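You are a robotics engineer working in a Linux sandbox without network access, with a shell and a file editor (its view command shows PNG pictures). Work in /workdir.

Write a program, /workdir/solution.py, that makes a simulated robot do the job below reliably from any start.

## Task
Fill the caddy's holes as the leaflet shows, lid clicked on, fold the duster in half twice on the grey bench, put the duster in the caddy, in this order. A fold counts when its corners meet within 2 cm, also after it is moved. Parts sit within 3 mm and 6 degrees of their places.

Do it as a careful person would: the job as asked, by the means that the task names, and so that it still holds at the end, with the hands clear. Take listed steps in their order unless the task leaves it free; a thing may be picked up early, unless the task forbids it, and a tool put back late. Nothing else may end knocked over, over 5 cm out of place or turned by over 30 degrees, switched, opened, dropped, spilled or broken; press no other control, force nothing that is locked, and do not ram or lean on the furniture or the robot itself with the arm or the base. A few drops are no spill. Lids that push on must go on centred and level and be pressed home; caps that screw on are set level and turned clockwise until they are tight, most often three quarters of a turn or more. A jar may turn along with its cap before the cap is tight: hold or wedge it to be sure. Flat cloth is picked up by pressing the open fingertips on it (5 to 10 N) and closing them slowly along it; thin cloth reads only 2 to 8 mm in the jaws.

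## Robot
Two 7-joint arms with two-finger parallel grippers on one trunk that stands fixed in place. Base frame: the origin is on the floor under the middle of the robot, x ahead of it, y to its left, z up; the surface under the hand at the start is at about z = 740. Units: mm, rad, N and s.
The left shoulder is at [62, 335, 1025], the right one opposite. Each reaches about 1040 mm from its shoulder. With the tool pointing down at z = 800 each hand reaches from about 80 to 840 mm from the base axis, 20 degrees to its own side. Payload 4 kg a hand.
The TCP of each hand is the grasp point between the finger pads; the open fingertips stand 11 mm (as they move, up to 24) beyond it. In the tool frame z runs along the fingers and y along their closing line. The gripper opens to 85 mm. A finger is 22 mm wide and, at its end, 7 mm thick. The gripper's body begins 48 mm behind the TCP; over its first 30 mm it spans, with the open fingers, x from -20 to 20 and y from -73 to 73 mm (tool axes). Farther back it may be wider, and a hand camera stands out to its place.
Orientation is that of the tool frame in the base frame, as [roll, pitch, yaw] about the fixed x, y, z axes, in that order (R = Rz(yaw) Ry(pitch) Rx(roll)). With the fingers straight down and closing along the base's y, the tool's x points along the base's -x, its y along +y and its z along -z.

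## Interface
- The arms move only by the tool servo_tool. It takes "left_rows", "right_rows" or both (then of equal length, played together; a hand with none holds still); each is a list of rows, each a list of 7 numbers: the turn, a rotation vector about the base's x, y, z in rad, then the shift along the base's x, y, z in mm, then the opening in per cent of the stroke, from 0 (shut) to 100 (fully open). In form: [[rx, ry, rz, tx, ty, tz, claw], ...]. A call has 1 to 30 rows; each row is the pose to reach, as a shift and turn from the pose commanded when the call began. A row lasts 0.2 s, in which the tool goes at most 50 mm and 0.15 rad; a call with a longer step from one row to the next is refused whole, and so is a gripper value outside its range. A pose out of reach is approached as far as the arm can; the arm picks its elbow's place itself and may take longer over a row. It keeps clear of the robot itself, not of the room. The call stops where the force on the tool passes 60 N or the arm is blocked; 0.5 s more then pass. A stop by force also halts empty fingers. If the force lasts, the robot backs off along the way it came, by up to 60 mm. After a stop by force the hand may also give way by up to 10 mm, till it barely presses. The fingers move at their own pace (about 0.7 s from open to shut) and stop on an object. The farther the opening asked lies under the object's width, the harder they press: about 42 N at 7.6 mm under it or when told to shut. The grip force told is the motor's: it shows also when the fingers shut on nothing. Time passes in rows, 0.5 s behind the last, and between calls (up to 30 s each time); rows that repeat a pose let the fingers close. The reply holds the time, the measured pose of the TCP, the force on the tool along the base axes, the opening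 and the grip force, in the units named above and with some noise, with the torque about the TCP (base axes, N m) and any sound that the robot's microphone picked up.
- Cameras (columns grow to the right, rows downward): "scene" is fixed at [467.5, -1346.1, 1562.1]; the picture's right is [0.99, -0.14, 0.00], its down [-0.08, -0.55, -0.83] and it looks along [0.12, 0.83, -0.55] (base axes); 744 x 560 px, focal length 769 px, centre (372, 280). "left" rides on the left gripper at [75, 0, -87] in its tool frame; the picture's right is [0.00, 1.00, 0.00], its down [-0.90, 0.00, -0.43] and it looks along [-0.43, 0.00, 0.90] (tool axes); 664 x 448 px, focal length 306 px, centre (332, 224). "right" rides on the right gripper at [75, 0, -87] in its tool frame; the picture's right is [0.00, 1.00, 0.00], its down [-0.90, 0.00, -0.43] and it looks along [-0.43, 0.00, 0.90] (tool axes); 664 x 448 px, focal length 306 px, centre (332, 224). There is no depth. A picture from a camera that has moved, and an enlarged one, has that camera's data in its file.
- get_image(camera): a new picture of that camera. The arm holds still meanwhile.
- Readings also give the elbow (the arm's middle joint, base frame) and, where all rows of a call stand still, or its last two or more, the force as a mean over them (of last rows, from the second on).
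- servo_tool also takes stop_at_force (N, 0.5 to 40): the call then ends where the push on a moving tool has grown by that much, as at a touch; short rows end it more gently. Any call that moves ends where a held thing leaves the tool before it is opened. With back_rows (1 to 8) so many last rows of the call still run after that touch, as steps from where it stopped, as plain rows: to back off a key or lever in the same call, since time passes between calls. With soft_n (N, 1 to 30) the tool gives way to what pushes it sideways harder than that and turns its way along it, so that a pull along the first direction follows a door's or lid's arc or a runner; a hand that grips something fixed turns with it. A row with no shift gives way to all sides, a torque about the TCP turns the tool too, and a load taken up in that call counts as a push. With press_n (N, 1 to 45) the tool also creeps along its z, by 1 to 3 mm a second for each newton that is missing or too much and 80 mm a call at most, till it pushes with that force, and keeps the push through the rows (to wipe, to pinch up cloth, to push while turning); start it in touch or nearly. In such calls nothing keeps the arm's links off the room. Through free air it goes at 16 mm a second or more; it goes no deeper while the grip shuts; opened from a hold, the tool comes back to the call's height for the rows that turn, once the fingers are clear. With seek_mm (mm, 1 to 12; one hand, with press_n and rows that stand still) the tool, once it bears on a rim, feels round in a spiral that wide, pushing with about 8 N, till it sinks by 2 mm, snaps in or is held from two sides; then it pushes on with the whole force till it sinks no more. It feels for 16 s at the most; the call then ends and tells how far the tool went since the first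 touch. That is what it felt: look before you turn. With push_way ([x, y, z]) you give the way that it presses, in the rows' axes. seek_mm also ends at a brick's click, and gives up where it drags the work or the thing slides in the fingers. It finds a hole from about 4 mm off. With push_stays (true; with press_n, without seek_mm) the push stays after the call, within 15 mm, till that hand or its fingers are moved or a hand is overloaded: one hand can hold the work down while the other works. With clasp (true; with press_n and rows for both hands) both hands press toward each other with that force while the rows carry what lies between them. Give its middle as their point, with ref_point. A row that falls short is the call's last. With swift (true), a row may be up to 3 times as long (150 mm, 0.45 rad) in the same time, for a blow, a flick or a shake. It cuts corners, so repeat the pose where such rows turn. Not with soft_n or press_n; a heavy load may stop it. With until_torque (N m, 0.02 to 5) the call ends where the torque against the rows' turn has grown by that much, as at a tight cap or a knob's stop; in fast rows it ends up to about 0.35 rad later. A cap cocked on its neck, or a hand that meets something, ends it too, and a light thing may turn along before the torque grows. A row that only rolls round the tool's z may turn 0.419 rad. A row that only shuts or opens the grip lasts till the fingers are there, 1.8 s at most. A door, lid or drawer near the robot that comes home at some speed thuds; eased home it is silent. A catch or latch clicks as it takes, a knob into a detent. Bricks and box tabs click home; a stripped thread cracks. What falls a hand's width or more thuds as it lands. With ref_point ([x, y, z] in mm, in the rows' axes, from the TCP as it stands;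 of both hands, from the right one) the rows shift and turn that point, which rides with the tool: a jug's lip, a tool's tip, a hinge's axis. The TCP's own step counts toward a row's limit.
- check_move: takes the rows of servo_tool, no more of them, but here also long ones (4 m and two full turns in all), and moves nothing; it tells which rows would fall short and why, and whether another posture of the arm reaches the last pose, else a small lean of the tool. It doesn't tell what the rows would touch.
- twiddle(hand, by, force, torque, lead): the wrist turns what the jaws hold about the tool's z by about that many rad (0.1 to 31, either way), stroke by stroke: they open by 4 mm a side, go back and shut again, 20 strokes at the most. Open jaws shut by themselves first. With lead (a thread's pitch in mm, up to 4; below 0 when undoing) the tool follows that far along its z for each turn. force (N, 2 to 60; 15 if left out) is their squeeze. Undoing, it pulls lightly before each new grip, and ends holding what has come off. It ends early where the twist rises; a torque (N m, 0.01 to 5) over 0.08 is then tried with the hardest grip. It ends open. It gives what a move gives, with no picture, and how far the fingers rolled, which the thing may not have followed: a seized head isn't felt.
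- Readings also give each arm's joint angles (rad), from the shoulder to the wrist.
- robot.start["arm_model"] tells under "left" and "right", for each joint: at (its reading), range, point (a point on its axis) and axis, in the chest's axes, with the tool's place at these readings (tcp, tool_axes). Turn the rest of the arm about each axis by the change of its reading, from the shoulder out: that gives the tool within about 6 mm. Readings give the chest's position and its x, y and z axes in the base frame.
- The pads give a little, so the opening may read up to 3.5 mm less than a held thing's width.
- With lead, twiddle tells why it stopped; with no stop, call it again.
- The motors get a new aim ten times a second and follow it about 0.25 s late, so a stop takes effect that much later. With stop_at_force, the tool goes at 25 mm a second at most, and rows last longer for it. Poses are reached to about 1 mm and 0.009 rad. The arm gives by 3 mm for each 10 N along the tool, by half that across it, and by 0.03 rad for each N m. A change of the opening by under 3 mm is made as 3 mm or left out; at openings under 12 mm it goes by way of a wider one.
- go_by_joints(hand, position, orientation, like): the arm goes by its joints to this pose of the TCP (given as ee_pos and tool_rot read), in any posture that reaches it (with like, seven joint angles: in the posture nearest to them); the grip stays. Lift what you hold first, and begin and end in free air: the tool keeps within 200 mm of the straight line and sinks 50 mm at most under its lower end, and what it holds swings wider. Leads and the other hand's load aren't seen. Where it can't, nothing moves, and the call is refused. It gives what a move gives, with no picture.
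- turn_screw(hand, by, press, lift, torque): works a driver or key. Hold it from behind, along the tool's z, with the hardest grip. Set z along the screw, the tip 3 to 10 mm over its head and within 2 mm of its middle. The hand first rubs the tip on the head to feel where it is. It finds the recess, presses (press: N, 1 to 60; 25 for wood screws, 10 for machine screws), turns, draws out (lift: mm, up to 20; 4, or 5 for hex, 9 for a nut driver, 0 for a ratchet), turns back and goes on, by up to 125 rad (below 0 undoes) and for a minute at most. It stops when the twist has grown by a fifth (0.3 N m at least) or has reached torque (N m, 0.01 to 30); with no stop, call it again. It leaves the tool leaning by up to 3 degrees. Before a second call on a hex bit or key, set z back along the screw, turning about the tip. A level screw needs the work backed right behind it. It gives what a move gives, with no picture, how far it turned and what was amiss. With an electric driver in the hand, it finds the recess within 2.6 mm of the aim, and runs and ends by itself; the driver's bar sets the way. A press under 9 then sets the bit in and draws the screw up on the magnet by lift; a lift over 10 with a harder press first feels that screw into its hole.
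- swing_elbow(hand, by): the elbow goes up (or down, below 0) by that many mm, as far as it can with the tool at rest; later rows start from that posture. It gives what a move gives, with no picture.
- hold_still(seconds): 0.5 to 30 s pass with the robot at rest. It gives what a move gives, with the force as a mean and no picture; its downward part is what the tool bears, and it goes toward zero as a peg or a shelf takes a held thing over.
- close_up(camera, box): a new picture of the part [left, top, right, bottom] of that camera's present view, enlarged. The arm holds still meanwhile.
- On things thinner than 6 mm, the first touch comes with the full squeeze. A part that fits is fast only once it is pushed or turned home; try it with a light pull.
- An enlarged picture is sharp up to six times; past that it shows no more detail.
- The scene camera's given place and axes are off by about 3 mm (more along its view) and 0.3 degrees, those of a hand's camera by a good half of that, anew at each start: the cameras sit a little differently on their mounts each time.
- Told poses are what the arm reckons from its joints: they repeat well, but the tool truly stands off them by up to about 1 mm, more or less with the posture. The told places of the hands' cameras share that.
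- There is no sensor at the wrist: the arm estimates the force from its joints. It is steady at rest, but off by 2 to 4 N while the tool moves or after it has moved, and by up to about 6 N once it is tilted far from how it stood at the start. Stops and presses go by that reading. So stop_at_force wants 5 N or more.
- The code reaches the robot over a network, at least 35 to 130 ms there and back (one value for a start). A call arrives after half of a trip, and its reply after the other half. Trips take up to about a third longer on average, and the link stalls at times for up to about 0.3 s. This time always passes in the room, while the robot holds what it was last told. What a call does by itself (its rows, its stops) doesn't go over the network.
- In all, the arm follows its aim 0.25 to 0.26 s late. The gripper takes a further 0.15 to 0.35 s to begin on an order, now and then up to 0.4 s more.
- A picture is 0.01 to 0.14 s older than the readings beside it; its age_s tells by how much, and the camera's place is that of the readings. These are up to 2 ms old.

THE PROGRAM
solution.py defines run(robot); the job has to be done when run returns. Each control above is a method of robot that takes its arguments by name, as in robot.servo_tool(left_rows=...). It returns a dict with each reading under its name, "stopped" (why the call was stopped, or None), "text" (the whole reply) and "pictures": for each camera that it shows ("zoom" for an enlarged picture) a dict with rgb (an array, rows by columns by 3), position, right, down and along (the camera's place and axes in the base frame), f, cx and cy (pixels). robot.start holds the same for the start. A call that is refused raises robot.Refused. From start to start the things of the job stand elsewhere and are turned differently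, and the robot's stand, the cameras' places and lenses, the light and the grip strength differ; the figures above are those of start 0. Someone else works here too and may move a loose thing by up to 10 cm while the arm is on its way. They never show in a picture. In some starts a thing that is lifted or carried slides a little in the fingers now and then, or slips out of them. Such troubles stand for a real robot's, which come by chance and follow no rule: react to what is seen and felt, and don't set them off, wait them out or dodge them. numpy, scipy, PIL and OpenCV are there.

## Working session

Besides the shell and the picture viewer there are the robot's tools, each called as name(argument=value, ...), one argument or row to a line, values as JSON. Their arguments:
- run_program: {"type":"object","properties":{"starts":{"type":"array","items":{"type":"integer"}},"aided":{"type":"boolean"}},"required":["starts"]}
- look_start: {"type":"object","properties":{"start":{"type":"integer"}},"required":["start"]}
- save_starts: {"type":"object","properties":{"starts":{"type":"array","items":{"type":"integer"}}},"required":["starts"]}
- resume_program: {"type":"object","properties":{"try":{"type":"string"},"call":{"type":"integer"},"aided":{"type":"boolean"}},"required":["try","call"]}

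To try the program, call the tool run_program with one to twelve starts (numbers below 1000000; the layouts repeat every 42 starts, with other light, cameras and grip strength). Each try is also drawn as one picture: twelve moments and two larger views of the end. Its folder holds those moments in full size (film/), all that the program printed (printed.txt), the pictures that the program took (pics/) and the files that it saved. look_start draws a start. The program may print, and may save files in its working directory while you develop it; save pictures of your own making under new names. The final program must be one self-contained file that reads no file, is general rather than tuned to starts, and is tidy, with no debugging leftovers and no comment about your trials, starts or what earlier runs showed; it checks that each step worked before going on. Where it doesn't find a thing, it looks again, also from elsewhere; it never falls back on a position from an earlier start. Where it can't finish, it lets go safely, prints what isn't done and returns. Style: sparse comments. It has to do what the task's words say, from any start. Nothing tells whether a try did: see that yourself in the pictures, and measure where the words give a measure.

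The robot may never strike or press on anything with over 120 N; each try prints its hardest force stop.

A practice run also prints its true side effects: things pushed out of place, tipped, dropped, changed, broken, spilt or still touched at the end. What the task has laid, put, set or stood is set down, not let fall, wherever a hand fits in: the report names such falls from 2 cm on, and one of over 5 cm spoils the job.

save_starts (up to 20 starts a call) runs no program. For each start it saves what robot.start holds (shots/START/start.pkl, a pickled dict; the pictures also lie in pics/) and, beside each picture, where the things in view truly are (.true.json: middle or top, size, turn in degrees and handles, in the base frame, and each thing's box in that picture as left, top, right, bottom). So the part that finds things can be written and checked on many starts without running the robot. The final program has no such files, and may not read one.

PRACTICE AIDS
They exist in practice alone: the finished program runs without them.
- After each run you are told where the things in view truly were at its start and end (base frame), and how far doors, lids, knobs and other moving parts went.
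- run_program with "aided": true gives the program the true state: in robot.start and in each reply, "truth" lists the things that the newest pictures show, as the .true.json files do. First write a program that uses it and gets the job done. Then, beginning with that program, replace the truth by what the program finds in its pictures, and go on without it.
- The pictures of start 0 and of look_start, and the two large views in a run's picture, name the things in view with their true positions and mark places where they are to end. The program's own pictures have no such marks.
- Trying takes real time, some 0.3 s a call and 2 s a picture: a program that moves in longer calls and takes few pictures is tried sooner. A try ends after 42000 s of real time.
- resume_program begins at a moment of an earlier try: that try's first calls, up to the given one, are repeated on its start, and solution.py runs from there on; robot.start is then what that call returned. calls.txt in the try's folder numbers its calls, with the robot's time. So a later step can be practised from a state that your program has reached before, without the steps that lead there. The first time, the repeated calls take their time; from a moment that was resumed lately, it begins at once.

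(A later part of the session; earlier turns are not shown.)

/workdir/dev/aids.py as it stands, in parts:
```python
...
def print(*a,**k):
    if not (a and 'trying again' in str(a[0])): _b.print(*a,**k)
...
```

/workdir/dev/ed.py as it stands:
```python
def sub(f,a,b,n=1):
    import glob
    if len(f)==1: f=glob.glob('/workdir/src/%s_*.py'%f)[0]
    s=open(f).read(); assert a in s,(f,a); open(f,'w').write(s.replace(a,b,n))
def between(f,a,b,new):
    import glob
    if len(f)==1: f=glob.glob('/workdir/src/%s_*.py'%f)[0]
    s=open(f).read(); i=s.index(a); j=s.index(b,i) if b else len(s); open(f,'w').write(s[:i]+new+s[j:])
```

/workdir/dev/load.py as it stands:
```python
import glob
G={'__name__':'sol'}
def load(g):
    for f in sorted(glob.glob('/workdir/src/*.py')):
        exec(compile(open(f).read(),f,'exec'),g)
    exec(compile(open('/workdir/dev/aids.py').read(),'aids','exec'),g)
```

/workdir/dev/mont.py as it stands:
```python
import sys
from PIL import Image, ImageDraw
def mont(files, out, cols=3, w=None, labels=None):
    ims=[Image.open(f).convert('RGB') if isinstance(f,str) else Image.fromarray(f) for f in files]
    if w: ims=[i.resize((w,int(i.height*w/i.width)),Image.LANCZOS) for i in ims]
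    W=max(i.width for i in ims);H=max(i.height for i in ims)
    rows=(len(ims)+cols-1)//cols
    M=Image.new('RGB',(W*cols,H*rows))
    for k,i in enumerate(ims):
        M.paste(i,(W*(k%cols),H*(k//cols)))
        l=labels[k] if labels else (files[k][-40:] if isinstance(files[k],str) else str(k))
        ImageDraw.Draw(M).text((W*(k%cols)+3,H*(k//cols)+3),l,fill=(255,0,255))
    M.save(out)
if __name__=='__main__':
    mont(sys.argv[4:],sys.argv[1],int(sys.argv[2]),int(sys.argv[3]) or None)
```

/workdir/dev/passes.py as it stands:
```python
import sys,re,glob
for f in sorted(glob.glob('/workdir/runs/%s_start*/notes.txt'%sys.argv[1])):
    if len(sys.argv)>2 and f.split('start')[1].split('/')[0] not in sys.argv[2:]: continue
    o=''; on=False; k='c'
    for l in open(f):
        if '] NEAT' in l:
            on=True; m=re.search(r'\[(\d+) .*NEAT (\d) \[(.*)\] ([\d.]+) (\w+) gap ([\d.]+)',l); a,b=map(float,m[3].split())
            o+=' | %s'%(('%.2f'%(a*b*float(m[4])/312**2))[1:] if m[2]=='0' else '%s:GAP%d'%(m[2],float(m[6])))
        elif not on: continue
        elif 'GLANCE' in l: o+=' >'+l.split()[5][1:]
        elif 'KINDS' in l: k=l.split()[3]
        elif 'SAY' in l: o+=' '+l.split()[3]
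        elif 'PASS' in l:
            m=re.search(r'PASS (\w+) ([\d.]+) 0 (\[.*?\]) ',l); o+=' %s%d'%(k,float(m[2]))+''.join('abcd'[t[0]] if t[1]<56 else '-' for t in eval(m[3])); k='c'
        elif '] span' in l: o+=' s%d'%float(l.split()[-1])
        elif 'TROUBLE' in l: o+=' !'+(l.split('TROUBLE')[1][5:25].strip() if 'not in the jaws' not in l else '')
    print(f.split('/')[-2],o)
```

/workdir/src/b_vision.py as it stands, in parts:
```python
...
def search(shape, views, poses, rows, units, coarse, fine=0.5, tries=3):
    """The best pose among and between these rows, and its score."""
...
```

```bash
cd /workdir && for s in 3 25 26 31 32 33 34 36 100 101 104 105; do tar cf keep/095_$s.tar runs/095_start$s/pics; tar cf keep/096_$s.tar runs/096_start$s/pics; done; python3 dev/passes.py 095 | cut -c1-900
```

```text
095_start100  | .19 C10ac s229 >.32 c1b ! | .33 C8ca s228 >.30 | .41 C5bc s238 >.67 | .69 | 1:GAP10 | 2:GAP8 | 3:GAP11
095_start101  | .20 C10ac s206 >.33 c1b s245 >.48 c1a s207 >.59 c1d s206 >.47 | .48 C5dc s223 >.72 | .74 EAR s251 | .00 | 1:GAP11 | 2:GAP12 | 3:GAP11
095_start104  | .19 C10ac s193 >.37 c4b s248 >.39 c0c s246 >.26 | .29 H11c- s175 >.23 c2b ! | .29 H8b- s174 >.19 | .19 C4c | .26 C12bc s161 >.22 | .22 C5c | .26 C11d- s151 >.29 c2c s271 >.34 c1a s249 >.83 | .84
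095_start105  | .17 C10ca >.19 c4c s186 >.30 c2b s182 >.46 c1a s221 >.68 | .71 C2cd s212 >.67 | .71 C2ba s230 >.72 | .72 C2cd s214 >.68 | .72 C2ba s238 >.72 | .72 C2cd s207 >.83 | .87 | 1:GAP6 | 2:GAP5 | 3:GAP7
095_start25  | .23 C13ca s207 >.25 c3d s166 >.57 c0b s265 >.36 | .36 C5da s231 >.61 | .64 C2cb s216 >.81 | .86 | 1:GAP10 | 2:GAP7 | 3:GAP15
095_start26  | .22 C11ca s279 >.29 c0d s250 >.49 c1a s221 >.64 | .66 C2cd s212 >.65 | .68 C2ba s231 >.73 | .72 C2cd ! | .62 H7-a s176 >.62 | .62 C2cb s207 >.70 | .71 C2da s215 >.72 | .75 C2cb s213 >.73 | .74 C2da s240 >.74 | .74 !duster does not stan | .74 !duster does not stan | .74
095_start3  | .17 C10ad s195 >.20 | .24 C17ad s230 >.19 | .20 C13ad s154 >.34 | .39 C5ac s256 >.73 | .79 | 1:GAP9 | 2:GAP17 | 3:GAP15
095_start31  | .22 C9ac s220 >.34 c0d s236 >.42 c1a s214 >.65 | .69 | 1:GAP27 | 2:GAP18 | 3:GAP15
095_start32  | .19 C9ac s233 >.36 c0b s279 >.45 c3c s236 >.83 | .85 | 1:GAP3 | 2:GAP7 | 3:GAP7
095_start33  | .20 C11ac s203 >.32 c1b s218 >.35 | .35 C8ac s280 >.27 c3d s217 >.78 | .77 H3b- s200 >.69 | .76 !duster does not stan | .78 !duster does not stan | .78 !duster does not stan | .77 C2ad s238 >.84 | .86 | 1:GAP46 C7ca ! | .41 C7c- s221 >.26 | .28 C9bd s214 >.40 c2d s172 >.68 | .68
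095_start34  | .20 C10ac s241 >.35 c1b s242 >.60 | .63 C1ac s254 >.83 | .88 | 1:GAP7 | 2:GAP10 | 3:GAP8
095_start36  | .17 c6c | .32 C5ac s216 >.34 | .35 C6bc s255 >.20 | .21 C5d | .21 C9a- s233 >.38 c1b s213 >.60 c1d s315 >.41 c3a s204 >.25 | .27 C10db s239 >.20 | .24 C9cd s158 >.28 c4b s154 >.11 | .14
```

```bash
cd /workdir && python3 tmp/s.py 6 1800 095_start104 0-17 && echo ok
```

```text
Traceback (most recent call last):
  File "/workdir/tmp/s.py", line 26, in <module>
    lo,_,hi=a.partition('-'); ims+=[tile(run,i,L[i]) for i in range(int(lo),min(len(L),int(hi or lo)+1))]
                                    ~~~~^^^^^^^^^^^^
  File "/workdir/tmp/s.py", line 20, in tile
    for p,h in pinches(run,n): cv2.line(im,f(p[:2]+31*across(way(h))),f(p[:2]-31*across(way(h))),(255,0,0),2)
               ~~~~~~~^^^^^^^
TypeError: 'NoneType' object is not iterable
```

```bash
cd /workdir && sed -i 's/for p,h in pinches(run,n):/for p,h in pinches(run,n) or []:/' tmp/s.py && python3 tmp/s.py 6 1800 095_start104 0-17 && echo ok
```

```text
ok
```

View /workdir/tmp/a.png

```text
read_image /workdir/tmp/a.png failed: ret.returncode=1, ret.stderr=b'convert: the picture is 10800x5400 pixels; each side may be at most 4096\n'
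```

```bash
cd /workdir && python3 tmp/s.py 6 300 095_start104 0-17 && echo ok
```

```text
ok
```

View /workdir/tmp/a.png

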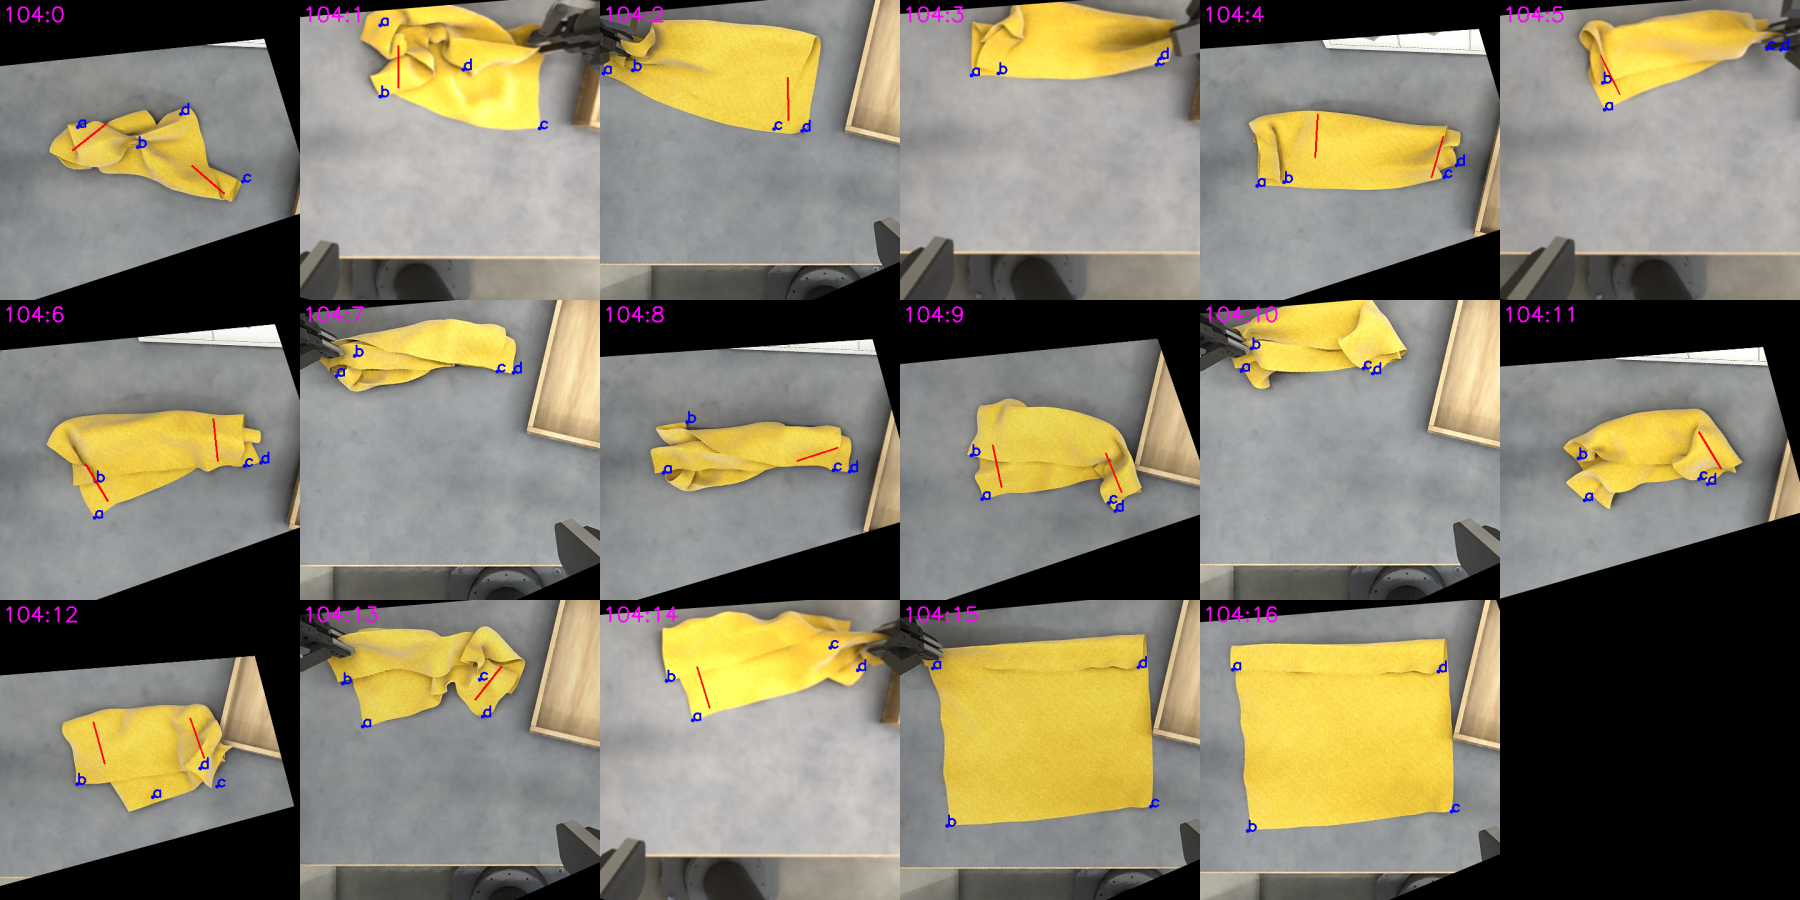

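```bash
cd /workdir && python3 dev/passes.py 096 | cut -c1-700; python3 tmp/s.py 6 300 096_start26 0-11 096_start32 0-11
```

```text
096_start100  | .19 C10ac s220 >.27 L >.27 c3- s302 >.49 c0b s217 >.68 | .75 | 1:GAP7 | 2:GAP12 | 3:GAP12
096_start101 
096_start104  | .19 C10ac s191 >.25 L >.29 c1b s230 >.53 c1b !right hand did not r | .51 H4bd ! | .47 H7da s164 >.42 c1b s186 >.50 c1d s331 >.61 c0c s214 >.54 c1a s226 >.34 c2d !right hand did not r | .34 C10ca s198 >.35 c2b s126 >.26 L >.31 c3- s196 >.50 c0c s224 >.35 c0a >.26 c2c !right hand did not r | .23
096_start105  | .17 C9ca s237 >.65 c0b s254 >.47 c1c s204 >.72 | .74 | 1:GAP19 | 2:GAP14 | 3:GAP12
096_start25 
096_start26  | .21 C11ca s244 >.29 c0d s218 >.30 L >.29 c1c s193 >.45 c2a s302 >.31 c2b s196 >.28 L >.23 | .24 C7ab s195 >.20 L >.22 c2a s167 >.26 L >.27 c2b s186 >.21 L >.21 c3a s200 >.21 | .20
096_start3  | .17 C10ad s194 >.17 L >.21 c2b s253 >.48 c1b s182 >.63 | .69 !duster's edge did no | .72 !duster's edge did no | .72 !hands did not reach | .73 C1dc s251 >.81 | .80 N | .81 N | .80 C3ab s243 >.82 | .87 !arms have no room to | .35 C5bd s238 >.51 c0b s263 >.35 c1a s201 >.71 | .70
096_start31  | .22 C9ac s238 >.32 c1d s182 >.24 L >.29 c2c s216 >.36 c3a s305 >.29 c3d s196 >.31 c3c s143 >.20 | .20 C3a L >.29 c2c s228 >.26 L >.28 c2a s247 >.44 c1b s158 >.46 c1c !right hand did not r | .50
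096_start32  | .19 C9ac s225 >.41 c0b s229 >.53 L >.38 c2d s276 >.45 c2a s208 >.32 L >.28 c2d s201 >.31 | .33 C5cd ! | .29 C11ad s161 >.20 L >.20 c1d s175 >.19 L >.31 c2a s167 >.31 L >.31 c2d s193 >.31 | .32
096_start33  | .20 C10ac s217 >.37 c1b s207 >.35 L >.41 c1c s193 >.78 | .79 | 1:GAP9 | 2:GAP13 | 3:GAP14
096_start34  | .20 C10ac s233 >.39 c0b s233 >.53 c2a s180 >.46 c0- s202 >.32 c3d s127 >.21 L >.28 c2c !left hand did not re | .31 C8cb s212 >.23 c1b s290 >.28 c2d s163 >.47 c1c !right hand did not r | .48 C6dc s178 >.57 c0b s196 >.56 c1d s268 >.38 c1c s176 >.68 c0b >.24 c3d !arms have no room to | .36
096_start36  | .17 c4c L >.38 c1a s210 >.31 c2b !left hand did not re | .29 C9cb s187 >.23 L >.37 c1d s272 >.42 c3a s211 >.49 c1a s240 >.52 c1d !right hand did not r | .54 H4db s168 >.42 L >.56 c2b s334 >.53 c0a s198 >.74 | .74 | 1:GAP9 | 2:GAP16 | 3:GAP17
```

View /workdir/tmp/a.png

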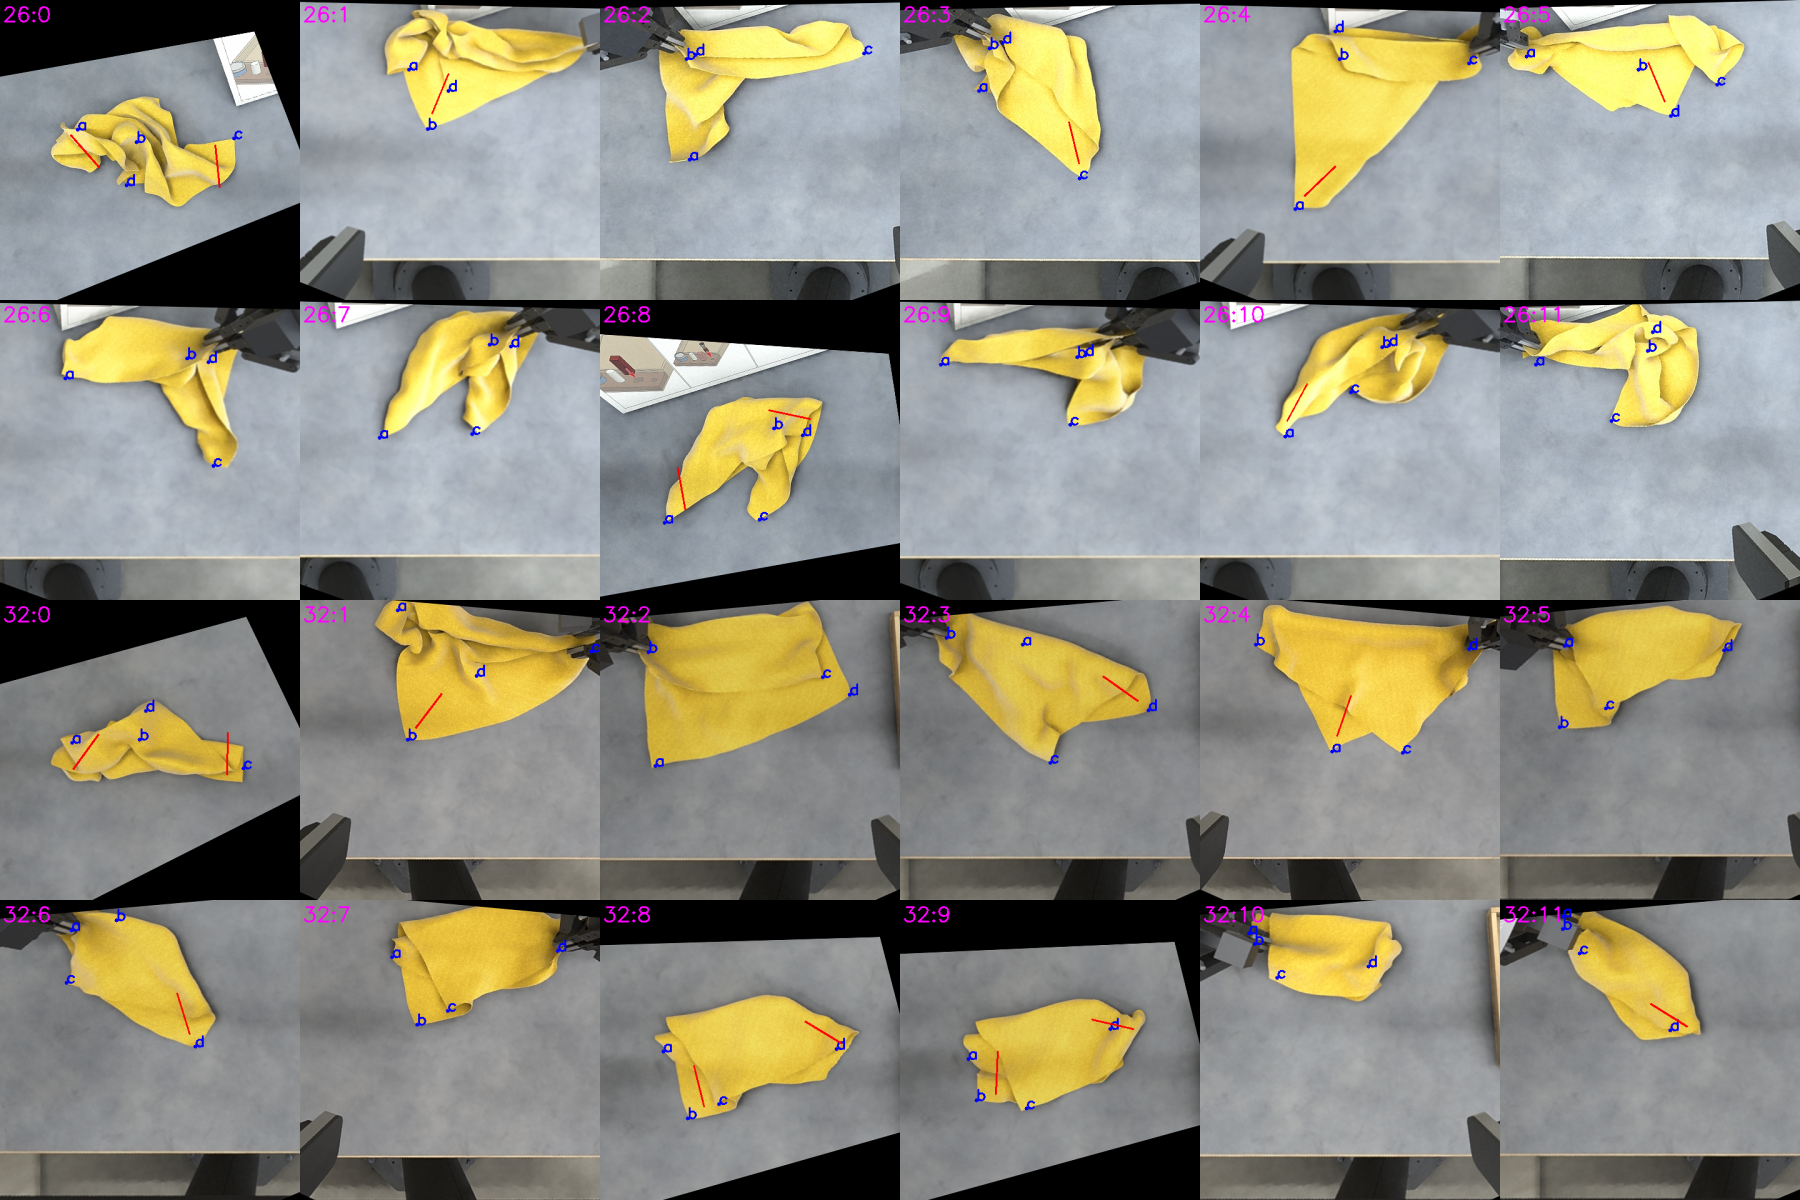

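```bash
cd /workdir && cat > tmp/w3.py <<'E'
import re,sys,glob,ast
import numpy as np
for run in sys.argv[1:]:
    o=run+' '
    for l in open(f'/workdir/runs/{run}/notes.txt'):
        if '] PASS' in l: o+=' | '+l.split()[3]
        elif '] pinched' in l: o+=' '+re.search(r'pinched (\[.*?\])',l)[1].replace(' ','')
        elif '] hanging' in l: o+=' h('+','.join(l.split()[-2:])+')'
        elif 'GLANCE' in l: o+=' >'+l.split()[5][1:]
    print(o.replace('0,',',').replace('0)',')'))
E
python3 tmp/w3.py 095_start104 095_start36 095_start3 096_start26 096_start32 095_start32 095_start101 095_start105 096_start31
```

```text
095_start104  | lr [4.,14.4] h(4.0,14.8) >.37 | l [3.2] h(3.2,14.8) >.39 | r [2.5] h(2.9,2.5) >.26 | rl [6.8,2.9] h(2.9,6.8) >.23 | l [0.0] | lr [3.2,4.0] h(2.9,4.0) >.19 | r [5.0] | lr [2.9,5.8] h(2.9,5.8) >.22 | l [6.1] | rl [2.5,6.5] h(3.6,2.5) >.29 | r [14.4] h(3.6,14.4) >.34 | l [2.2] h(2.2,14.0) >.83
095_start36  | l [2.3] | lr [2.,4.1] h(2.0,4.1) >.34 | lr [2.,5.5] h(2.0,5.5) >.20 | r [4.1] | lr [2.,2.9] h(2.0,2.3) >.38 | r [2.0] h(2.0,2.0) >.60 | l [3.2] h(3.2,2.3) >.41 | r [2.3] h(3.2,2.3) >.25 | lr [3.2,2.0] h(3.2,2.0) >.20 | rl [3.2,1.7] h(1.7,3.2) >.28 | l [2.0] h(2.0,3.2) >.11
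095_start3  | lr [5.6,2.7] h(5.6,2.4) >.20 | lr [4.1,2.4] h(4.1,2.4) >.19 | lr [6.5,5.3] h(2.0,2.7) >.34 | lr [4.8,2.0] h(4.8,2.0) >.73
096_start26  | rl [2.,3.2] h(3.6,2.0) >.29 | l [2.0] h(2.0,2.0) >.30 >.29 | r [2.0] h(2.0,2.0) >.45 | l [2.0] h(2.0,2.0) >.31 | r [3.6] h(2.0,3.6) >.28 >.23 | lr [2.,7.1] h(2.0,7.1) >.20 >.22 | l [2.0] h(2.0,4.4) >.26 >.27 | r [4.4] h(2.0,4.4) >.21 >.21 | l [2.0] h(2.0,4.1) >.21
096_start32  | lr [3.5,15.4] h(3.5,14.7) >.41 | l [1.9] h(1.9,15.4) >.53 >.38 | r [2.6] h(1.9,2.6) >.45 | l [2.6] h(2.6,2.6) >.32 >.28 | r [2.9] h(2.6,2.9) >.31 | lr [0.,4.5] | lr [3.2,4.5] h(2.9,2.9) >.20 >.20 | r [3.5] h(3.2,3.2) >.19 >.31 | l [2.9] h(2.9,2.9) >.31 >.31 | r [2.9] h(1.9,2.9) >.31
095_start32  | lr [13.1,14.7] h(13.1,14.7) >.36 | l [1.9] h(1.9,14.1) >.45 | r [1.9] h(1.9,1.9) >.83
095_start101  | lr [4.3,3.2] h(4.0,3.2) >.33 | l [2.2] h(2.2,3.2) >.48 | r [2.5] h(2.2,2.5) >.59 | l [2.2] h(2.2,2.5) >.47 | lr [2.5,2.9] h(2.5,2.9) >.72 h(2.2,1.4)
095_start105  | rl [12.2,3.1] >.19 | r [3.7] h(3.1,3.7) >.30 | l [2.0] h(2.0,3.7) >.46 | r [2.0] h(2.0,2.0) >.68 | lr [2.,2.0] h(2.0,2.0) >.67 | lr [2.,2.0] h(2.0,2.0) >.72 | lr [2.4,2.0] h(2.4,2.0) >.68 | lr [2.,2.0] h(2.0,2.0) >.72 | lr [2.,2.0] h(2.0,2.0) >.83
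096_start31  | lr [12.8,2.4] h(13.2,2.4) >.32 | l [2.4] h(2.4,2.4) >.24 >.29 | r [2.0] h(2.4,2.0) >.36 | l [5.2] h(5.2,2.0) >.29 | r [2.8] h(4.8,2.8) >.31 | l [1.6] h(1.6,2.8) >.20 | r [2.4] >.29 | l [10.8] h(10.4,2.8) >.26 >.28 | r [2.8] h(4.4,2.8) >.44 | l [2.4] h(2.4,2.8) >.46 | r
```

```bash
cd /workdir && python3 dev/passes.py 094 | sed 's/ s[0-9]*//g; s/ | / /g' | cut -c1-420
```

```text
094_start100  .19 C10ac .30 C9ca .38 C4dc .57 H5-d .48 H4-b .79 1:GAP12 2:GAP12 3:GAP12
094_start101  .20 C9ac .31 C9bc .38 H7a- .19 C11da .20 C4b .20 C15d- .17 C16da .32 C9cb .46 H5-a .43 H7-b .30 C8ca .36 H7cb .19 T13-d .20 T12cd .27 C7dc .36 C7cb .48 H4-a .49 C5ba .36 C7cd .25 C10bd .25 T13db .27 C8bd .36 C6bd .56 H3c- .82 N .85 N .85 H3-a .75 1:GAP16 2:GAP15 3:GAP18 c1- .39
094_start104  .19 C10ac .25 T12a- .37 H8bd .34 T11-b .30 C2a .39 H7c- .32 C10ca .36 C7cd .37 T9ba .24 C11ca .18 T4d .32 C8cd .29 C5bd ! .27 T12dc .25 T12-c .22 C15b- .30 C2b .29 H8-d .34 C6-- .40 C7db .44 C7dc .43 C7db .23 T11dc .23 H14b- .24 C11bd .37 T8ba .32 C2c .21 C11db .21 T12ba .20 C11bd .24 T10d- .39 C9c- .23 C2d .28
094_start105  .17 C10ca .23 T12-- ! .23 T14b- .16 C14bc .19 C3c .36 T7-b .45 H5-b .38 C6db .30 C8dc .54 C2ab .75 1:GAP4 2:GAP12 3:GAP13
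094_start108  .20 C12ca .41 C8b- ! .40 T10d- .32 C5bc .55 H4-a .48 H4da .61 H4c- .75 H3ab .79 1:GAP7 2:GAP8 3:GAP9
094_start25  .23 T12a- .33 C7ac .30 C6ad .44 C6-c .40 C5bc .63 C3ad .78 1:GAP10 !duster's edge did no 1:GAP5 2:GAP9 c1- .24 H9-c .22 C9-a .18 C14cb .35 C5bd .66 H4c- .70 H4-- .51 H5b- .57 H6-d .56 H5-d .56 H5-- .66 H4-- .64 H5a- .61 H4b- .77 EAR .99 !duster's edge did no .00 N .02 C1da .86 H2-c .88 N .87 N .87 EAR .00 N .02 N .01 H3-c .78 EAR .01 H2bc ! .95 1:GAP24 H3-a .39 C6db .53 H4a- .56 H4-b .70
094_start26  .22 C11ca .31 C7dc .28 C9ac .23 C9ac .24 C4d .16 C11ac .23 C11ba .22 C9ca .27 T12dc .38 H7b- .45 C6bc .54 H5d- .59 T8c- .31 C9b- .18 C11d- .22 T13ca .19 C3d .18 C2- .17 C15-c .17 C16ab .23 C13db .21 T13-a .25 C9dc .24 T3d .23 H9bc .18 C11dc .25 C10dc .31 C11db .27
094_start31  .22 C9ac .32 H5d- .22 H11da .16 C14bd .16 C5a .21 C8-a .22 T10-d .41 C6cb .34 C8cb .37 C6da .29 C1c .26 C7ca .27 C11ad .30 C6bd .22 T12ad .38 C6bc .65 C3ad .81 1:GAP12 2:GAP9 3:GAP5
094_start32  .19 C9ac .23 H11bd .19 C13ac .26 H9bd .49 C4ba .74 1:GAP18 2:GAP10 3:GAP9 c1- .32 !duster's corner is n .31 H9d- .28 C9db .27 C8cd .26 T9db .21 T3d .30 C6bd .27 T11-b .23 C10bd .29 C7b- .29 C6-b .36 C4cd .49 C4da .64 H4dc .68 1:GAP3 2:GAP8 3:GAP10
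094_start33 
094_start34  .20 C10ac .31 C7dc .42 H6bd .60 H5b- .46 C4cb .74 1:GAP5 2:GAP8 c1- .26 H7d- .20 C11bc .25 T9-- .40 C6ac .33 C6ad .82 N .83 N .83 H3-c .81 1:GAP12 2:GAP14 3:GAP11
094_start36 
```

```bash
cd /workdir && cat tmp/m1.py dev/mock.py; sed -n 80,200p tmp/e3.py
```

```text
import sys; sys.path.insert(0,'/workdir/dev')
from mock import *
import time
env.dev_glance=env.dev_held=lambda *a:None
BX=[0]
class FO:
    def __init__(s,p): s.points=np.array([[BX[0]-24,p[1]+k] for k in range(-60,60,4)])
    def corner(s,c,w): return c[:2]
    def dog_ears(s,c): return EARS
EARS=[]
def one(s):
    t0=time.time(); p,d=setup(s); stage='lay'; t1=time.time()-t0; b=d.brink; r=p.rig.robot; W=[]
    BX[0]=b.x; b.sight=lambda h,p,*a:FO(p)
    def nx(): W.append(r.worst); r.worst=0; d.hands.go({hand: d.lookout(hand, d.middle) for hand in HANDS}, STROKE)
    EARS.clear()
    try:
        o=outline_of(rect(d.square,156,156)); d.middle=d.square[:2]; nx(); tri=outline_of(out_of(d.far_edge,[(20,220),(-200,0),(20,-220)])); rope=outline_of(rect(d.far_edge,30,150)); lone=lambda:outline_of(out_of(d.diagonal(d.hands.shut()[0]),[(30,0),(-300,60),(-380,0),(-300,-60)])); Q=[tri,rope,lone,tri,rope,lone,o]; env.Outline=lambda *a:Q.pop(0)() if callable(Q[0]) else Q.pop(0); d.hands.stretch=lambda m:(330 if len(Q)>1 else 250); d.lay_out(o); assert not Q,len(Q); stage='fold1'; nx()
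        stage='ear'; EARS.append(1); d.fold(d.near_corners(o)); EARS.clear(); nx(); stage='nip'
        for c in corners_of(ahead(d.square,-HALF+30)+[0,0,math.pi],300): d.hands.nip(c+QUARTER); nx()
        stage='fold1'; d.fold(d.near_corners(o)); stage='fold2'; nx()
        d.fold_again({h:d.middle+[-156,78*SIDE[h]] for h in HANDS},312); stage='stow'; nx()
        b.sight=lambda h,p,*a:FO(p); d.stow(np.array([b.x+165,b.narrow.y+78*np.sign(d.open_way),d.open_way])); stage='ok'; nx()
    except (Failed,AssertionError) as e: stage+=' '+str(e)+' '+' | '.join([l for l in LOG if 'FAULT' in l or 'ROUTE' in l][-2:])
    X=[l[7:] for l in LOG if l.startswith('X')][1:]
    L=lambda l:'%.1f y%d t%.2f s%s'%(l.cost,l.y,l.tilt,','.join('%.2f'%a[1,2] for a in l.upright.values()))
    return '%d E%d y%d %s %s w%s'%(s,b.x,b.narrow.y,'',stage,np.array(W[1:]))+''.join('@  '+l for l in LOG if l.startswith('HARD') and len(sys.argv)>1)
if __name__=='__main__':
    import multiprocessing as mp
    for r in mp.Pool(2).imap(one,[int(a) for a in sys.argv[1:]] or range(42)): print('\n'.join(' '.join(l.split())[:260] for l in r.split('@')))
import os; os.environ['OPENBLAS_NUM_THREADS']='1'
import sys; sys.path.insert(0,'/workdir/dev')
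import env
from env import *
LOG=[]
def _note(*a): LOG.append(' '.join('%.2f'%x if isinstance(x,float) else str(x) for x in a))
env.note=_note; env.dev_say=env.dev_passes=env.cnote=env.zoom_scene=env.tipinfo=lambda *a:None
Rig.call=env._call0
class Mock:
    class Refused(Exception): pass
    def __init__(s):
        s.j={h:plain_posture(h,*PARK[h]) for h in HANDS}; s.w={h:85. for h in HANDS}; s.t=0; s.start=s.state(); s.worst=0; s.gap=999
    def state(s):
        d={'stopped':None,'clock':s.t,'text':''}
        for h in HANDS:
            _,_,p,R=chain(h,s.j[h]); d.update({h+'_ee_pos':p,h+'_tool_rot':Rotation.from_matrix(R).as_euler('xyz'),h+'_width':s.w[h],h+'_ft_force':[0,0,0],h+'_joint angles':s.j[h]})
        u=unit(d['right_ee_pos']-d['left_ee_pos']); d['left_ft_force']=3*u; d['right_ft_force']=-3*u
        return d
    def servo_tool(s,**a):
        for h in HANDS:
            if h+'_rows' in a:
                _,_,p,R=chain(h,s.j[h]); rows=np.array(a[h+'_rows']); n=len(rows)
                assert np.linalg.norm(np.diff(np.r_[np.zeros((1,3)),rows[:,3:6]],axis=0),axis=1).max()<=50
                js=rehearse(h,s.j[h],[(p+r[3:6],turn(r[:3])@R) for r in rows]); s.j[h]=js[-1]; s.w[h]=max(2,rows[-1,6]*.85); w,k=max((joint_strain(np.r_[j[:5],max(abs(j[5]),.3),j[6]]),k) for k,j in enumerate(js)); s.worst=max(s.worst,w)
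                mast=min(np.linalg.norm(forearm_balls(h,j)[:,:2],axis=1).min() for j in js); sing=min(abs(j[5]) for j in js)
                if w>1.35 or mast<93 or sing<0.12:
                    import traceback; st=[f'{f.name}:{f.lineno}' for f in traceback.extract_stack() if 'g_brink' in f.filename or 'h_duster' in f.filename][-2:]
                    LOG.append(f'HARD {h[0]} {w:.1f} m{mast:.0f} s{sing:.2f} {k}/{n} {js[k]} '+' '.join(st))
        s.t+=.5+.2*n
        return s.state()
    def swing_elbow(s,hand,by): s.j[hand]=plain_posture(hand,*chain(hand,s.j[hand])[2:]); return s.state()
    def go_by_joints(s,hand,like,**k): s.j[hand]=np.array(like); return s.state()
def outline_of(poly):
    o=Outline.__new__(Outline); P=np.array(list(poly)+[poly[0]],float)[:,:2]
    if cv2.contourArea(P.astype(np.float32),True)<0: P=P[::-1]
    run=np.r_[0,np.cumsum(np.linalg.norm(np.diff(P,axis=0),axis=1))]
    o.points=np.stack([np.interp(np.arange(0,run[-1],2),run,a) for a in P.T],1)
    m=cv2.moments(o.points.astype(np.float32)); o.area=m['m00']; o.middle=np.array([m['m10'],m['m01']])/o.area; o.whole=True
    def tip(i):
        (_,b,_),(_,a,_)=o.arm(i,-4,-44),o.arm(i,4,44); ang=(bearing(b)-bearing(a))%(2*math.pi)
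        return Tip(o.points[i],bearing(-a-b),1+2*abs(ang-math.pi/2),i)
    o.tip=tip; o.spill=lambda i:1; o.crease=lambda *a:.2
    return o
def rect(f,a,b): return out_of(f,[(a,b),(-a,b),(-a,-b),(a,-b)])
def setup(s):
    p=layout(s); p.rig=Rig(Mock()); p.heap=np.array(p.box)[:,:2]; d=Duster(p); p.heap=np.zeros((0,2)); LOG.clear(); p.seek_caddy=p.picture=lambda *a:None; p.find_caddy=lambda v:True; return p,d
        tips, chosen = outline.tips(), self.choose(self.corner_pairs(outline, known))
        if chosen.spots is None:
            chosen = self.choose([*self.corner_pairs(outline, tips), *self.hem_pairs(outline, tips)])
            dev_passes(self, outline, chosen)
        if chosen.cost > 14:
            return self.fetch(tips)
        doubts = {hand: min(tip.doubt + norm(tip.point - spot[:2]) / 20 for tip in tips) for hand, (spot, _) in chosen.spots.items()}
        self.hand_over_hand(chosen, min(HANDS, key=doubts.get))

    def single_passes(self, tips):
        for tip, hand in itertools.product(tips, HANDS):
            goal = self.diagonal(hand)
            for more, spot in [(0, diagonal_spot(tip))] + [(0.5, corner_spot(tip, tip.outward + side)) for side in (-1, 1)]:
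                yield Pass(self.doubt(tip) + more, {hand: spot}, at(spot, goal[2]), goal)

    def fetch(self, tips):
        """Takes the duster up by one of these corners, and spreads it."""
        chosen = self.choose(self.single_passes(tips))
        self.hand_over_hand(chosen, min(chosen.spots or HANDS))

''')
sub('h','self.set_down(FORWARD, HANDS)','self.set_down(HANDS)')
sub('h','self.scoops = self.tangles = self.setbacks','self.scoops = self.setbacks')
sub('h','-34 < norm(line) - CLOTH','-14 < norm(line) - CLOTH')
sub('g','''                if all(x < self.x - 9 for x, _ in self.points.values()) and norm(corners["left"] - corners["right"]) > self.lane.width - 16:
''','''                lack = self.lane.width - norm(corners["left"] - corners["right"])
                if all(x < self.x - 9 for x, _ in self.points.values()) and lack < (16 if fold_side else 10):
''')
sub('/workdir/tmp/m1.py',"Q=[tri,tri,o];","rope=outline_of(rect(d.far_edge,30,150)); lone=lambda:outline_of(out_of(d.diagonal(d.hands.shut()[0]),[(30,0),(-300,60),(-380,0),(-300,-60)])); Q=[tri,rope,lone,tri,rope,lone,o];")
sub('/workdir/tmp/m1.py',"env.Outline=lambda *a:Q.pop(0);","env.Outline=lambda *a:Q.pop(0)() if callable(Q[0]) else Q.pop(0);")
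sub('/workdir/tmp/m1.py',"assert not Q,Q","assert not Q,len(Q)")
```

```bash
cd /workdir && python3 tmp/s.py 6 300 095_start101 1-6 095_start25 1-6 095_start26 2-7 095_start36 8-11 095_start34 2-3
```

```text
(no output)
```

View /workdir/tmp/a.png

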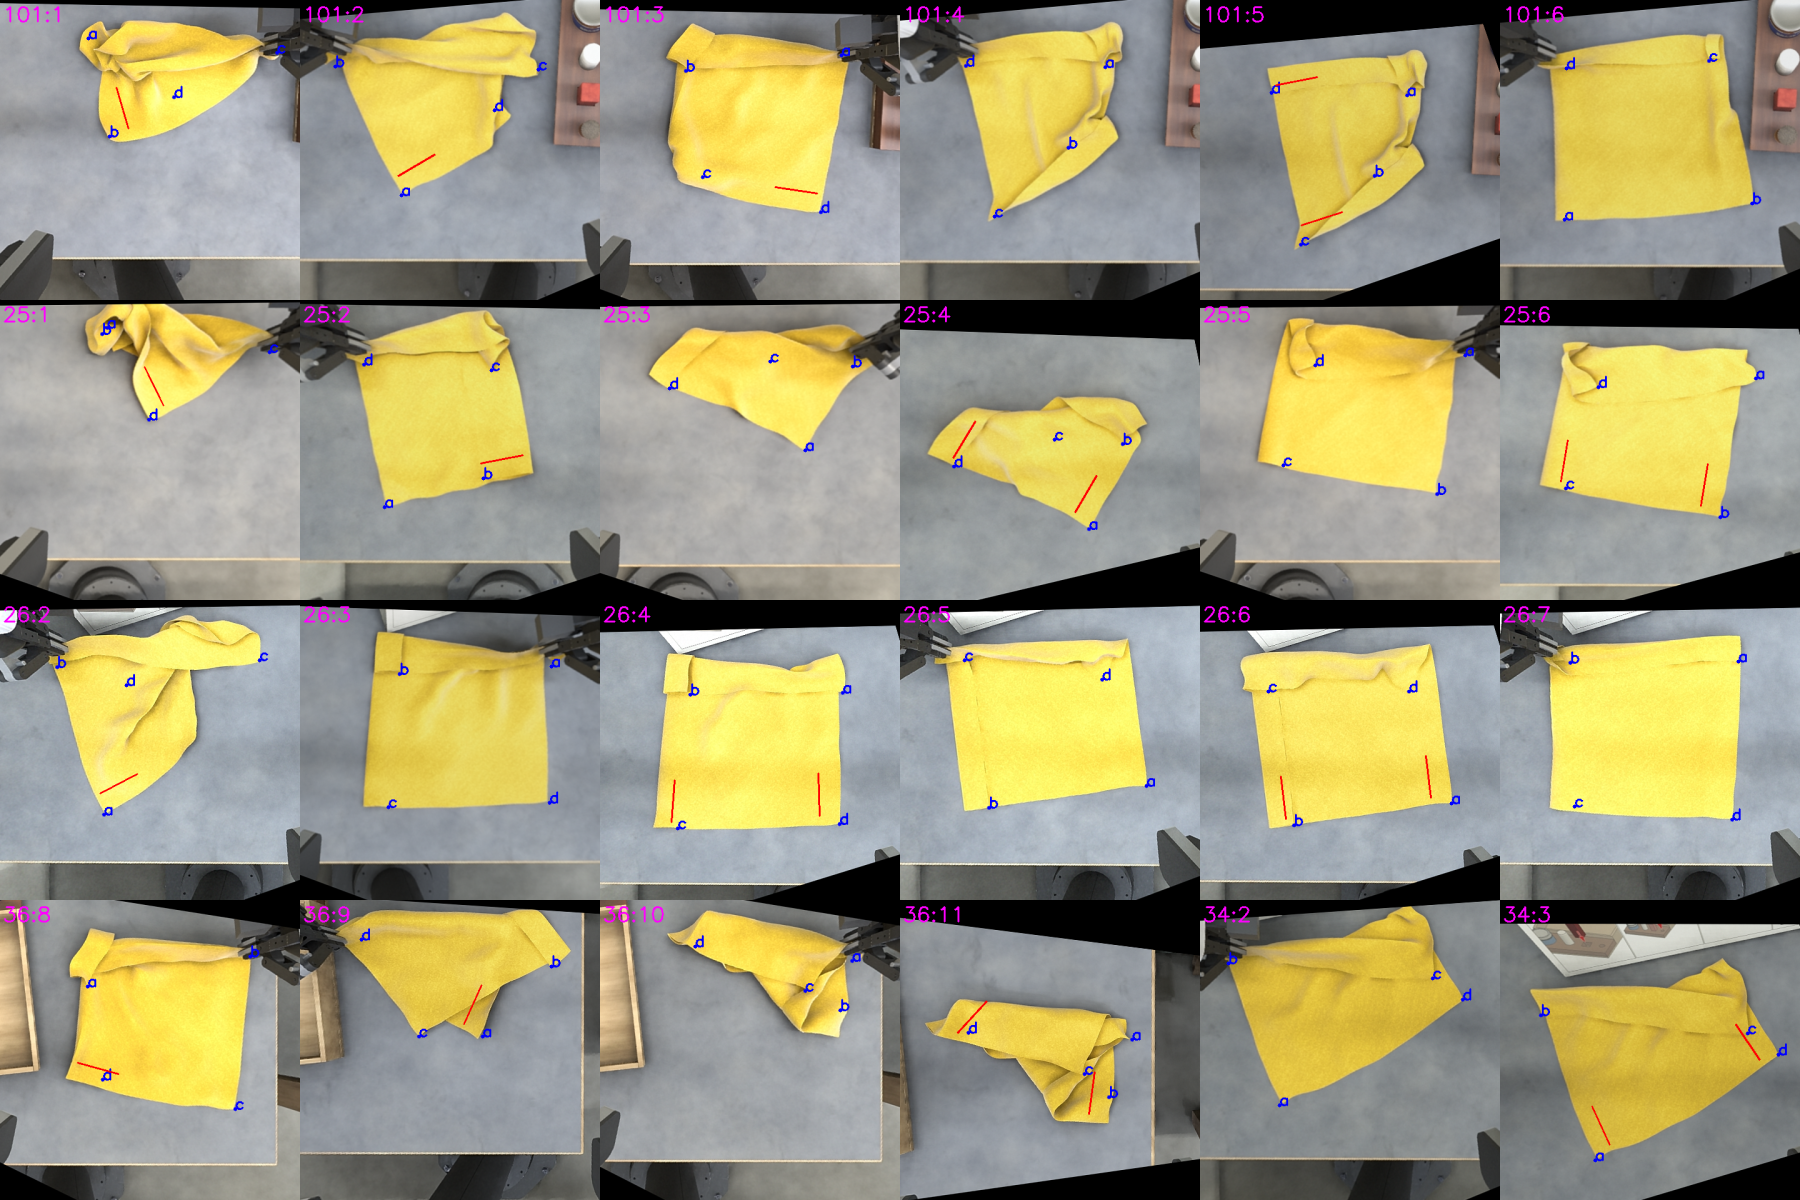

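```bash
cd /workdir && cat dev/env.py | sed -n 1,80p; grep -h "get_image\|close_up" runs/095_start26/trace.txt | cut -c1-80 | sed -n 40,60p
```

```text
import sys,pickle,json,glob,os; sys.path.insert(0,'/workdir/dev')
import load; load.load(globals())
from mont import mont
from PIL import Image
def mkview(d):
    v=View.__new__(View); v.__dict__.update(d); return v
def fileview(png):
    d=json.load(open(png[:-4]+'.json')); d['rgb']=np.array(Image.open(png).convert('RGB')); return View(d)
def true_of(s):
    T={}
    for k in (s%42,s%42+42,s%42+84):
        for f in glob.glob(f'/workdir/shots/{k}/pics/*.true.json'):
            for t in json.load(open(f))['things']: T[t['name']]=t
    return T
def mkview(d,cast=None):
    return View(dict(rgb=d['rgb'],position=d['origin'],right=d['frame'][:,0],down=d['frame'][:,1],along=d['frame'][:,2],f=d['f'],cx=d['centre'][0]+.5,cy=d['centre'][1]+.5),cast)
def draw(im,v,shape,origins,axes,col=(0,255,0),k=1):
    p,t,seen=shape.outline(v,origins,axes)
    for q in v.project(p[0][seen[0]]):
        if abs(q).max()<5000: cv2.circle(im,tuple(np.round(((q+.5)*k-.5)*16).astype(int).tolist()),16,col,-1,cv2.LINE_AA,4)
    return im
def runviews(run):
    out={}
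    with open(f'/workdir/runs/{run}/views.pkl','rb') as f:
        while True:
            try: r=pickle.load(f)
            except EOFError: break
            out[r[0]]=r
    return out
def runfile(run,n):
    fs=sorted(f for f in glob.glob(f'/workdir/runs/{run}/pics/*.png') if not os.path.basename(f).startswith('000_'))
    fs.sort(key=lambda f:int(os.path.basename(f).split('_')[0]))
    ks=sorted(runviews(run)); return fs[len(fs)-len(ks)+ks.index(n)]
def runview(run,n):
    r=runviews(run)[n]; f=runfile(run,n)
    d=json.load(open(f[:-4]+'.json')); d['rgb']=np.array(Image.open(f).convert('RGB')); v=View(d,r[3])
    if r[2]: v.ride(*r[2])
    v.state=r[4]; v.cam=r[1]; v.hand=r[2]
    return v
def sheet(ims,cols,w=500,out='/workdir/tmp/a.png'):
    h=int(w*ims[0].shape[0]/ims[0].shape[1]); ims=[cv2.resize(np.ascontiguousarray(i),(w,h),interpolation=cv2.INTER_AREA) for i in ims]
    ims+= [0*ims[0]]*(-len(ims)%cols)
    Image.fromarray(np.vstack([np.hstack(ims[i:i+cols]) for i in range(0,len(ims),cols)])).save(out)
def layout(s):
    b,c,l,d,parts,box=pickle.load(open('/workdir/tmp/layouts.pkl','rb'))[s%42]
    p=Workplace(None); p.bench,p.caddy,p.leaflet=b,c,l; p.duster=d; p.start_parts=parts; p.box=box
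    p.parts={n:(at(out_of(c,HOLES[n]),CADDY_FLOOR),np.eye(3)) for n in HOLES}
    return p
def plan_im(p,polys=(),label=''):
    im=np.full((200,300,3),255,np.uint8); f=lambda q:np.c_[160-np.array(q)[:,1]/6.2,195-np.array(q)[:,0]/6.2].astype(np.int32)
    R=lambda fr,a,b,c=None:out_of(fr,[(a,b),(-a,b),(-a,-b if c is None else c),(a,-b if c is None else c)])
    cv2.polylines(im,[f(R(p.bench,360,620))],True,(0,0,0)); cv2.fillPoly(im,[f(R(p.caddy,113,155))],(200,150,90)); cv2.fillPoly(im,[f(R(p.caddy,113,-71,-155))],(130,60,30)); cv2.fillPoly(im,[f(R(p.leaflet,210,100))],(150,150,255))
    cv2.fillPoly(im,[f(p.box)],(240,220,0))
    for q in f(list(p.start_parts.values())): cv2.circle(im,tuple(q.tolist()),3,(0,0,200),-1)
    for h in HANDS: cv2.circle(im,tuple(f([SHOULDER[h]])[0].tolist()),int(712/6.2),(0,180,0))
    for q in polys: cv2.polylines(im,[f(q)],True,(255,0,0))
    cv2.putText(im,label,(2,12),0,0.45,(255,0,255)); return im
def looks(run,cams=('left',),r=260,mark=True):
    ims=[]
    for n,rec in sorted(runviews(run).items()):
        if rec[1] not in cams: continue
        v=runview(run,n); t=[t for t in v.state.get('truth') or [] if t['name']=='duster']
        if rec[1]=='scene':
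            h=v.rgb.shape[0]; im=cv2.resize(v.rgb[:,(v.rgb.shape[1]-h)//2:][:,:h],(520,520))
        else:
            y=v.yellow()
            if y.sum()<800 or v.origin[2]<1000 or v.f>345: continue
            c=v.on_level(np.argwhere(y).mean(0)[::-1],742) if not t else t[0]['centre']
            s=np.linspace(r,-r,520); P=at(c,742)+np.dstack([*np.meshgrid(s,s,indexing='ij'),np.zeros((520,520))])
            im=cv2.remap(v.rgb,v.project(P).astype(np.float32),None,cv2.INTER_CUBIC)
            if t and mark:
                for i,k in enumerate(t[0]['own_corners']):
                    q=v.on_level(v.project(np.array(k)),742); cv2.circle(im,(int(260-(q[1]-c[1])*260/r),int(260-(q[0]-c[0])*260/r)),4,[(255,0,0),(0,160,0),(0,0,255),(255,255,255)][i],-1)
        cv2.putText(im,'%s %d'%(run,n),(4,22),0,0.7,(255,0,255),2); ims.append(im)
    return ims
_runview0=runview
_KEEP={}
def runview(run,n):
    f='/workdir/keep/%s.pkl'%run
    if run not in _KEEP: _KEEP.clear(); _KEEP[run]=pickle.load(open(f,'rb')) if os.path.exists(f) else {}
163 t276.6 (674s) close_up {'camera': 'left', 'box': [45, 0, 547, 339]}  
182 t324.7 (908s) get_image {'camera': 'right'}  
183 t324.7 (909s) close_up {'camera': 'right', 'box': [84, 0, 553, 316]}  
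203 t372.9 (1122s) get_image {'camera': 'left'}  
204 t372.9 (1123s) close_up {'camera': 'left', 'box': [96, 0, 565, 316]}  
207 t381.8 (1131s) get_image {'camera': 'left'}  
208 t381.8 (1132s) get_image {'camera': 'right'}  
209 t381.8 (1132s) close_up {'camera': 'left', 'box': [128, 0, 539, 277]}  
210 t381.8 (1133s) close_up {'camera': 'right', 'box': [127, 0, 538, 277]}  
228 t427.6 (1318s) get_image {'camera': 'right'}  
229 t427.6 (1319s) close_up {'camera': 'right', 'box': [108, 0, 585, 321]}  
232 t436.2 (1328s) get_image {'camera': 'left'}  
233 t436.2 (1329s) get_image {'camera': 'right'}  
234 t436.2 (1329s) close_up {'camera': 'left', 'box': [137, 0, 547, 276]}  
235 t436.2 (1329s) close_up {'camera': 'right', 'box': [134, 0, 552, 282]}  
255 t488.0 (1513s) get_image {'camera': 'right'}  
256 t488.0 (1514s) close_up {'camera': 'right', 'box': [99, 0, 568, 316]}  
259 t496.7 (1524s) get_image {'camera': 'left'}  
260 t496.7 (1524s) get_image {'camera': 'right'}  
261 t496.7 (1524s) close_up {'camera': 'left', 'box': [127, 0, 547, 283]}  
262 t496.7 (1525s) close_up {'camera': 'right', 'box': [122, 0, 547, 286]}  
```

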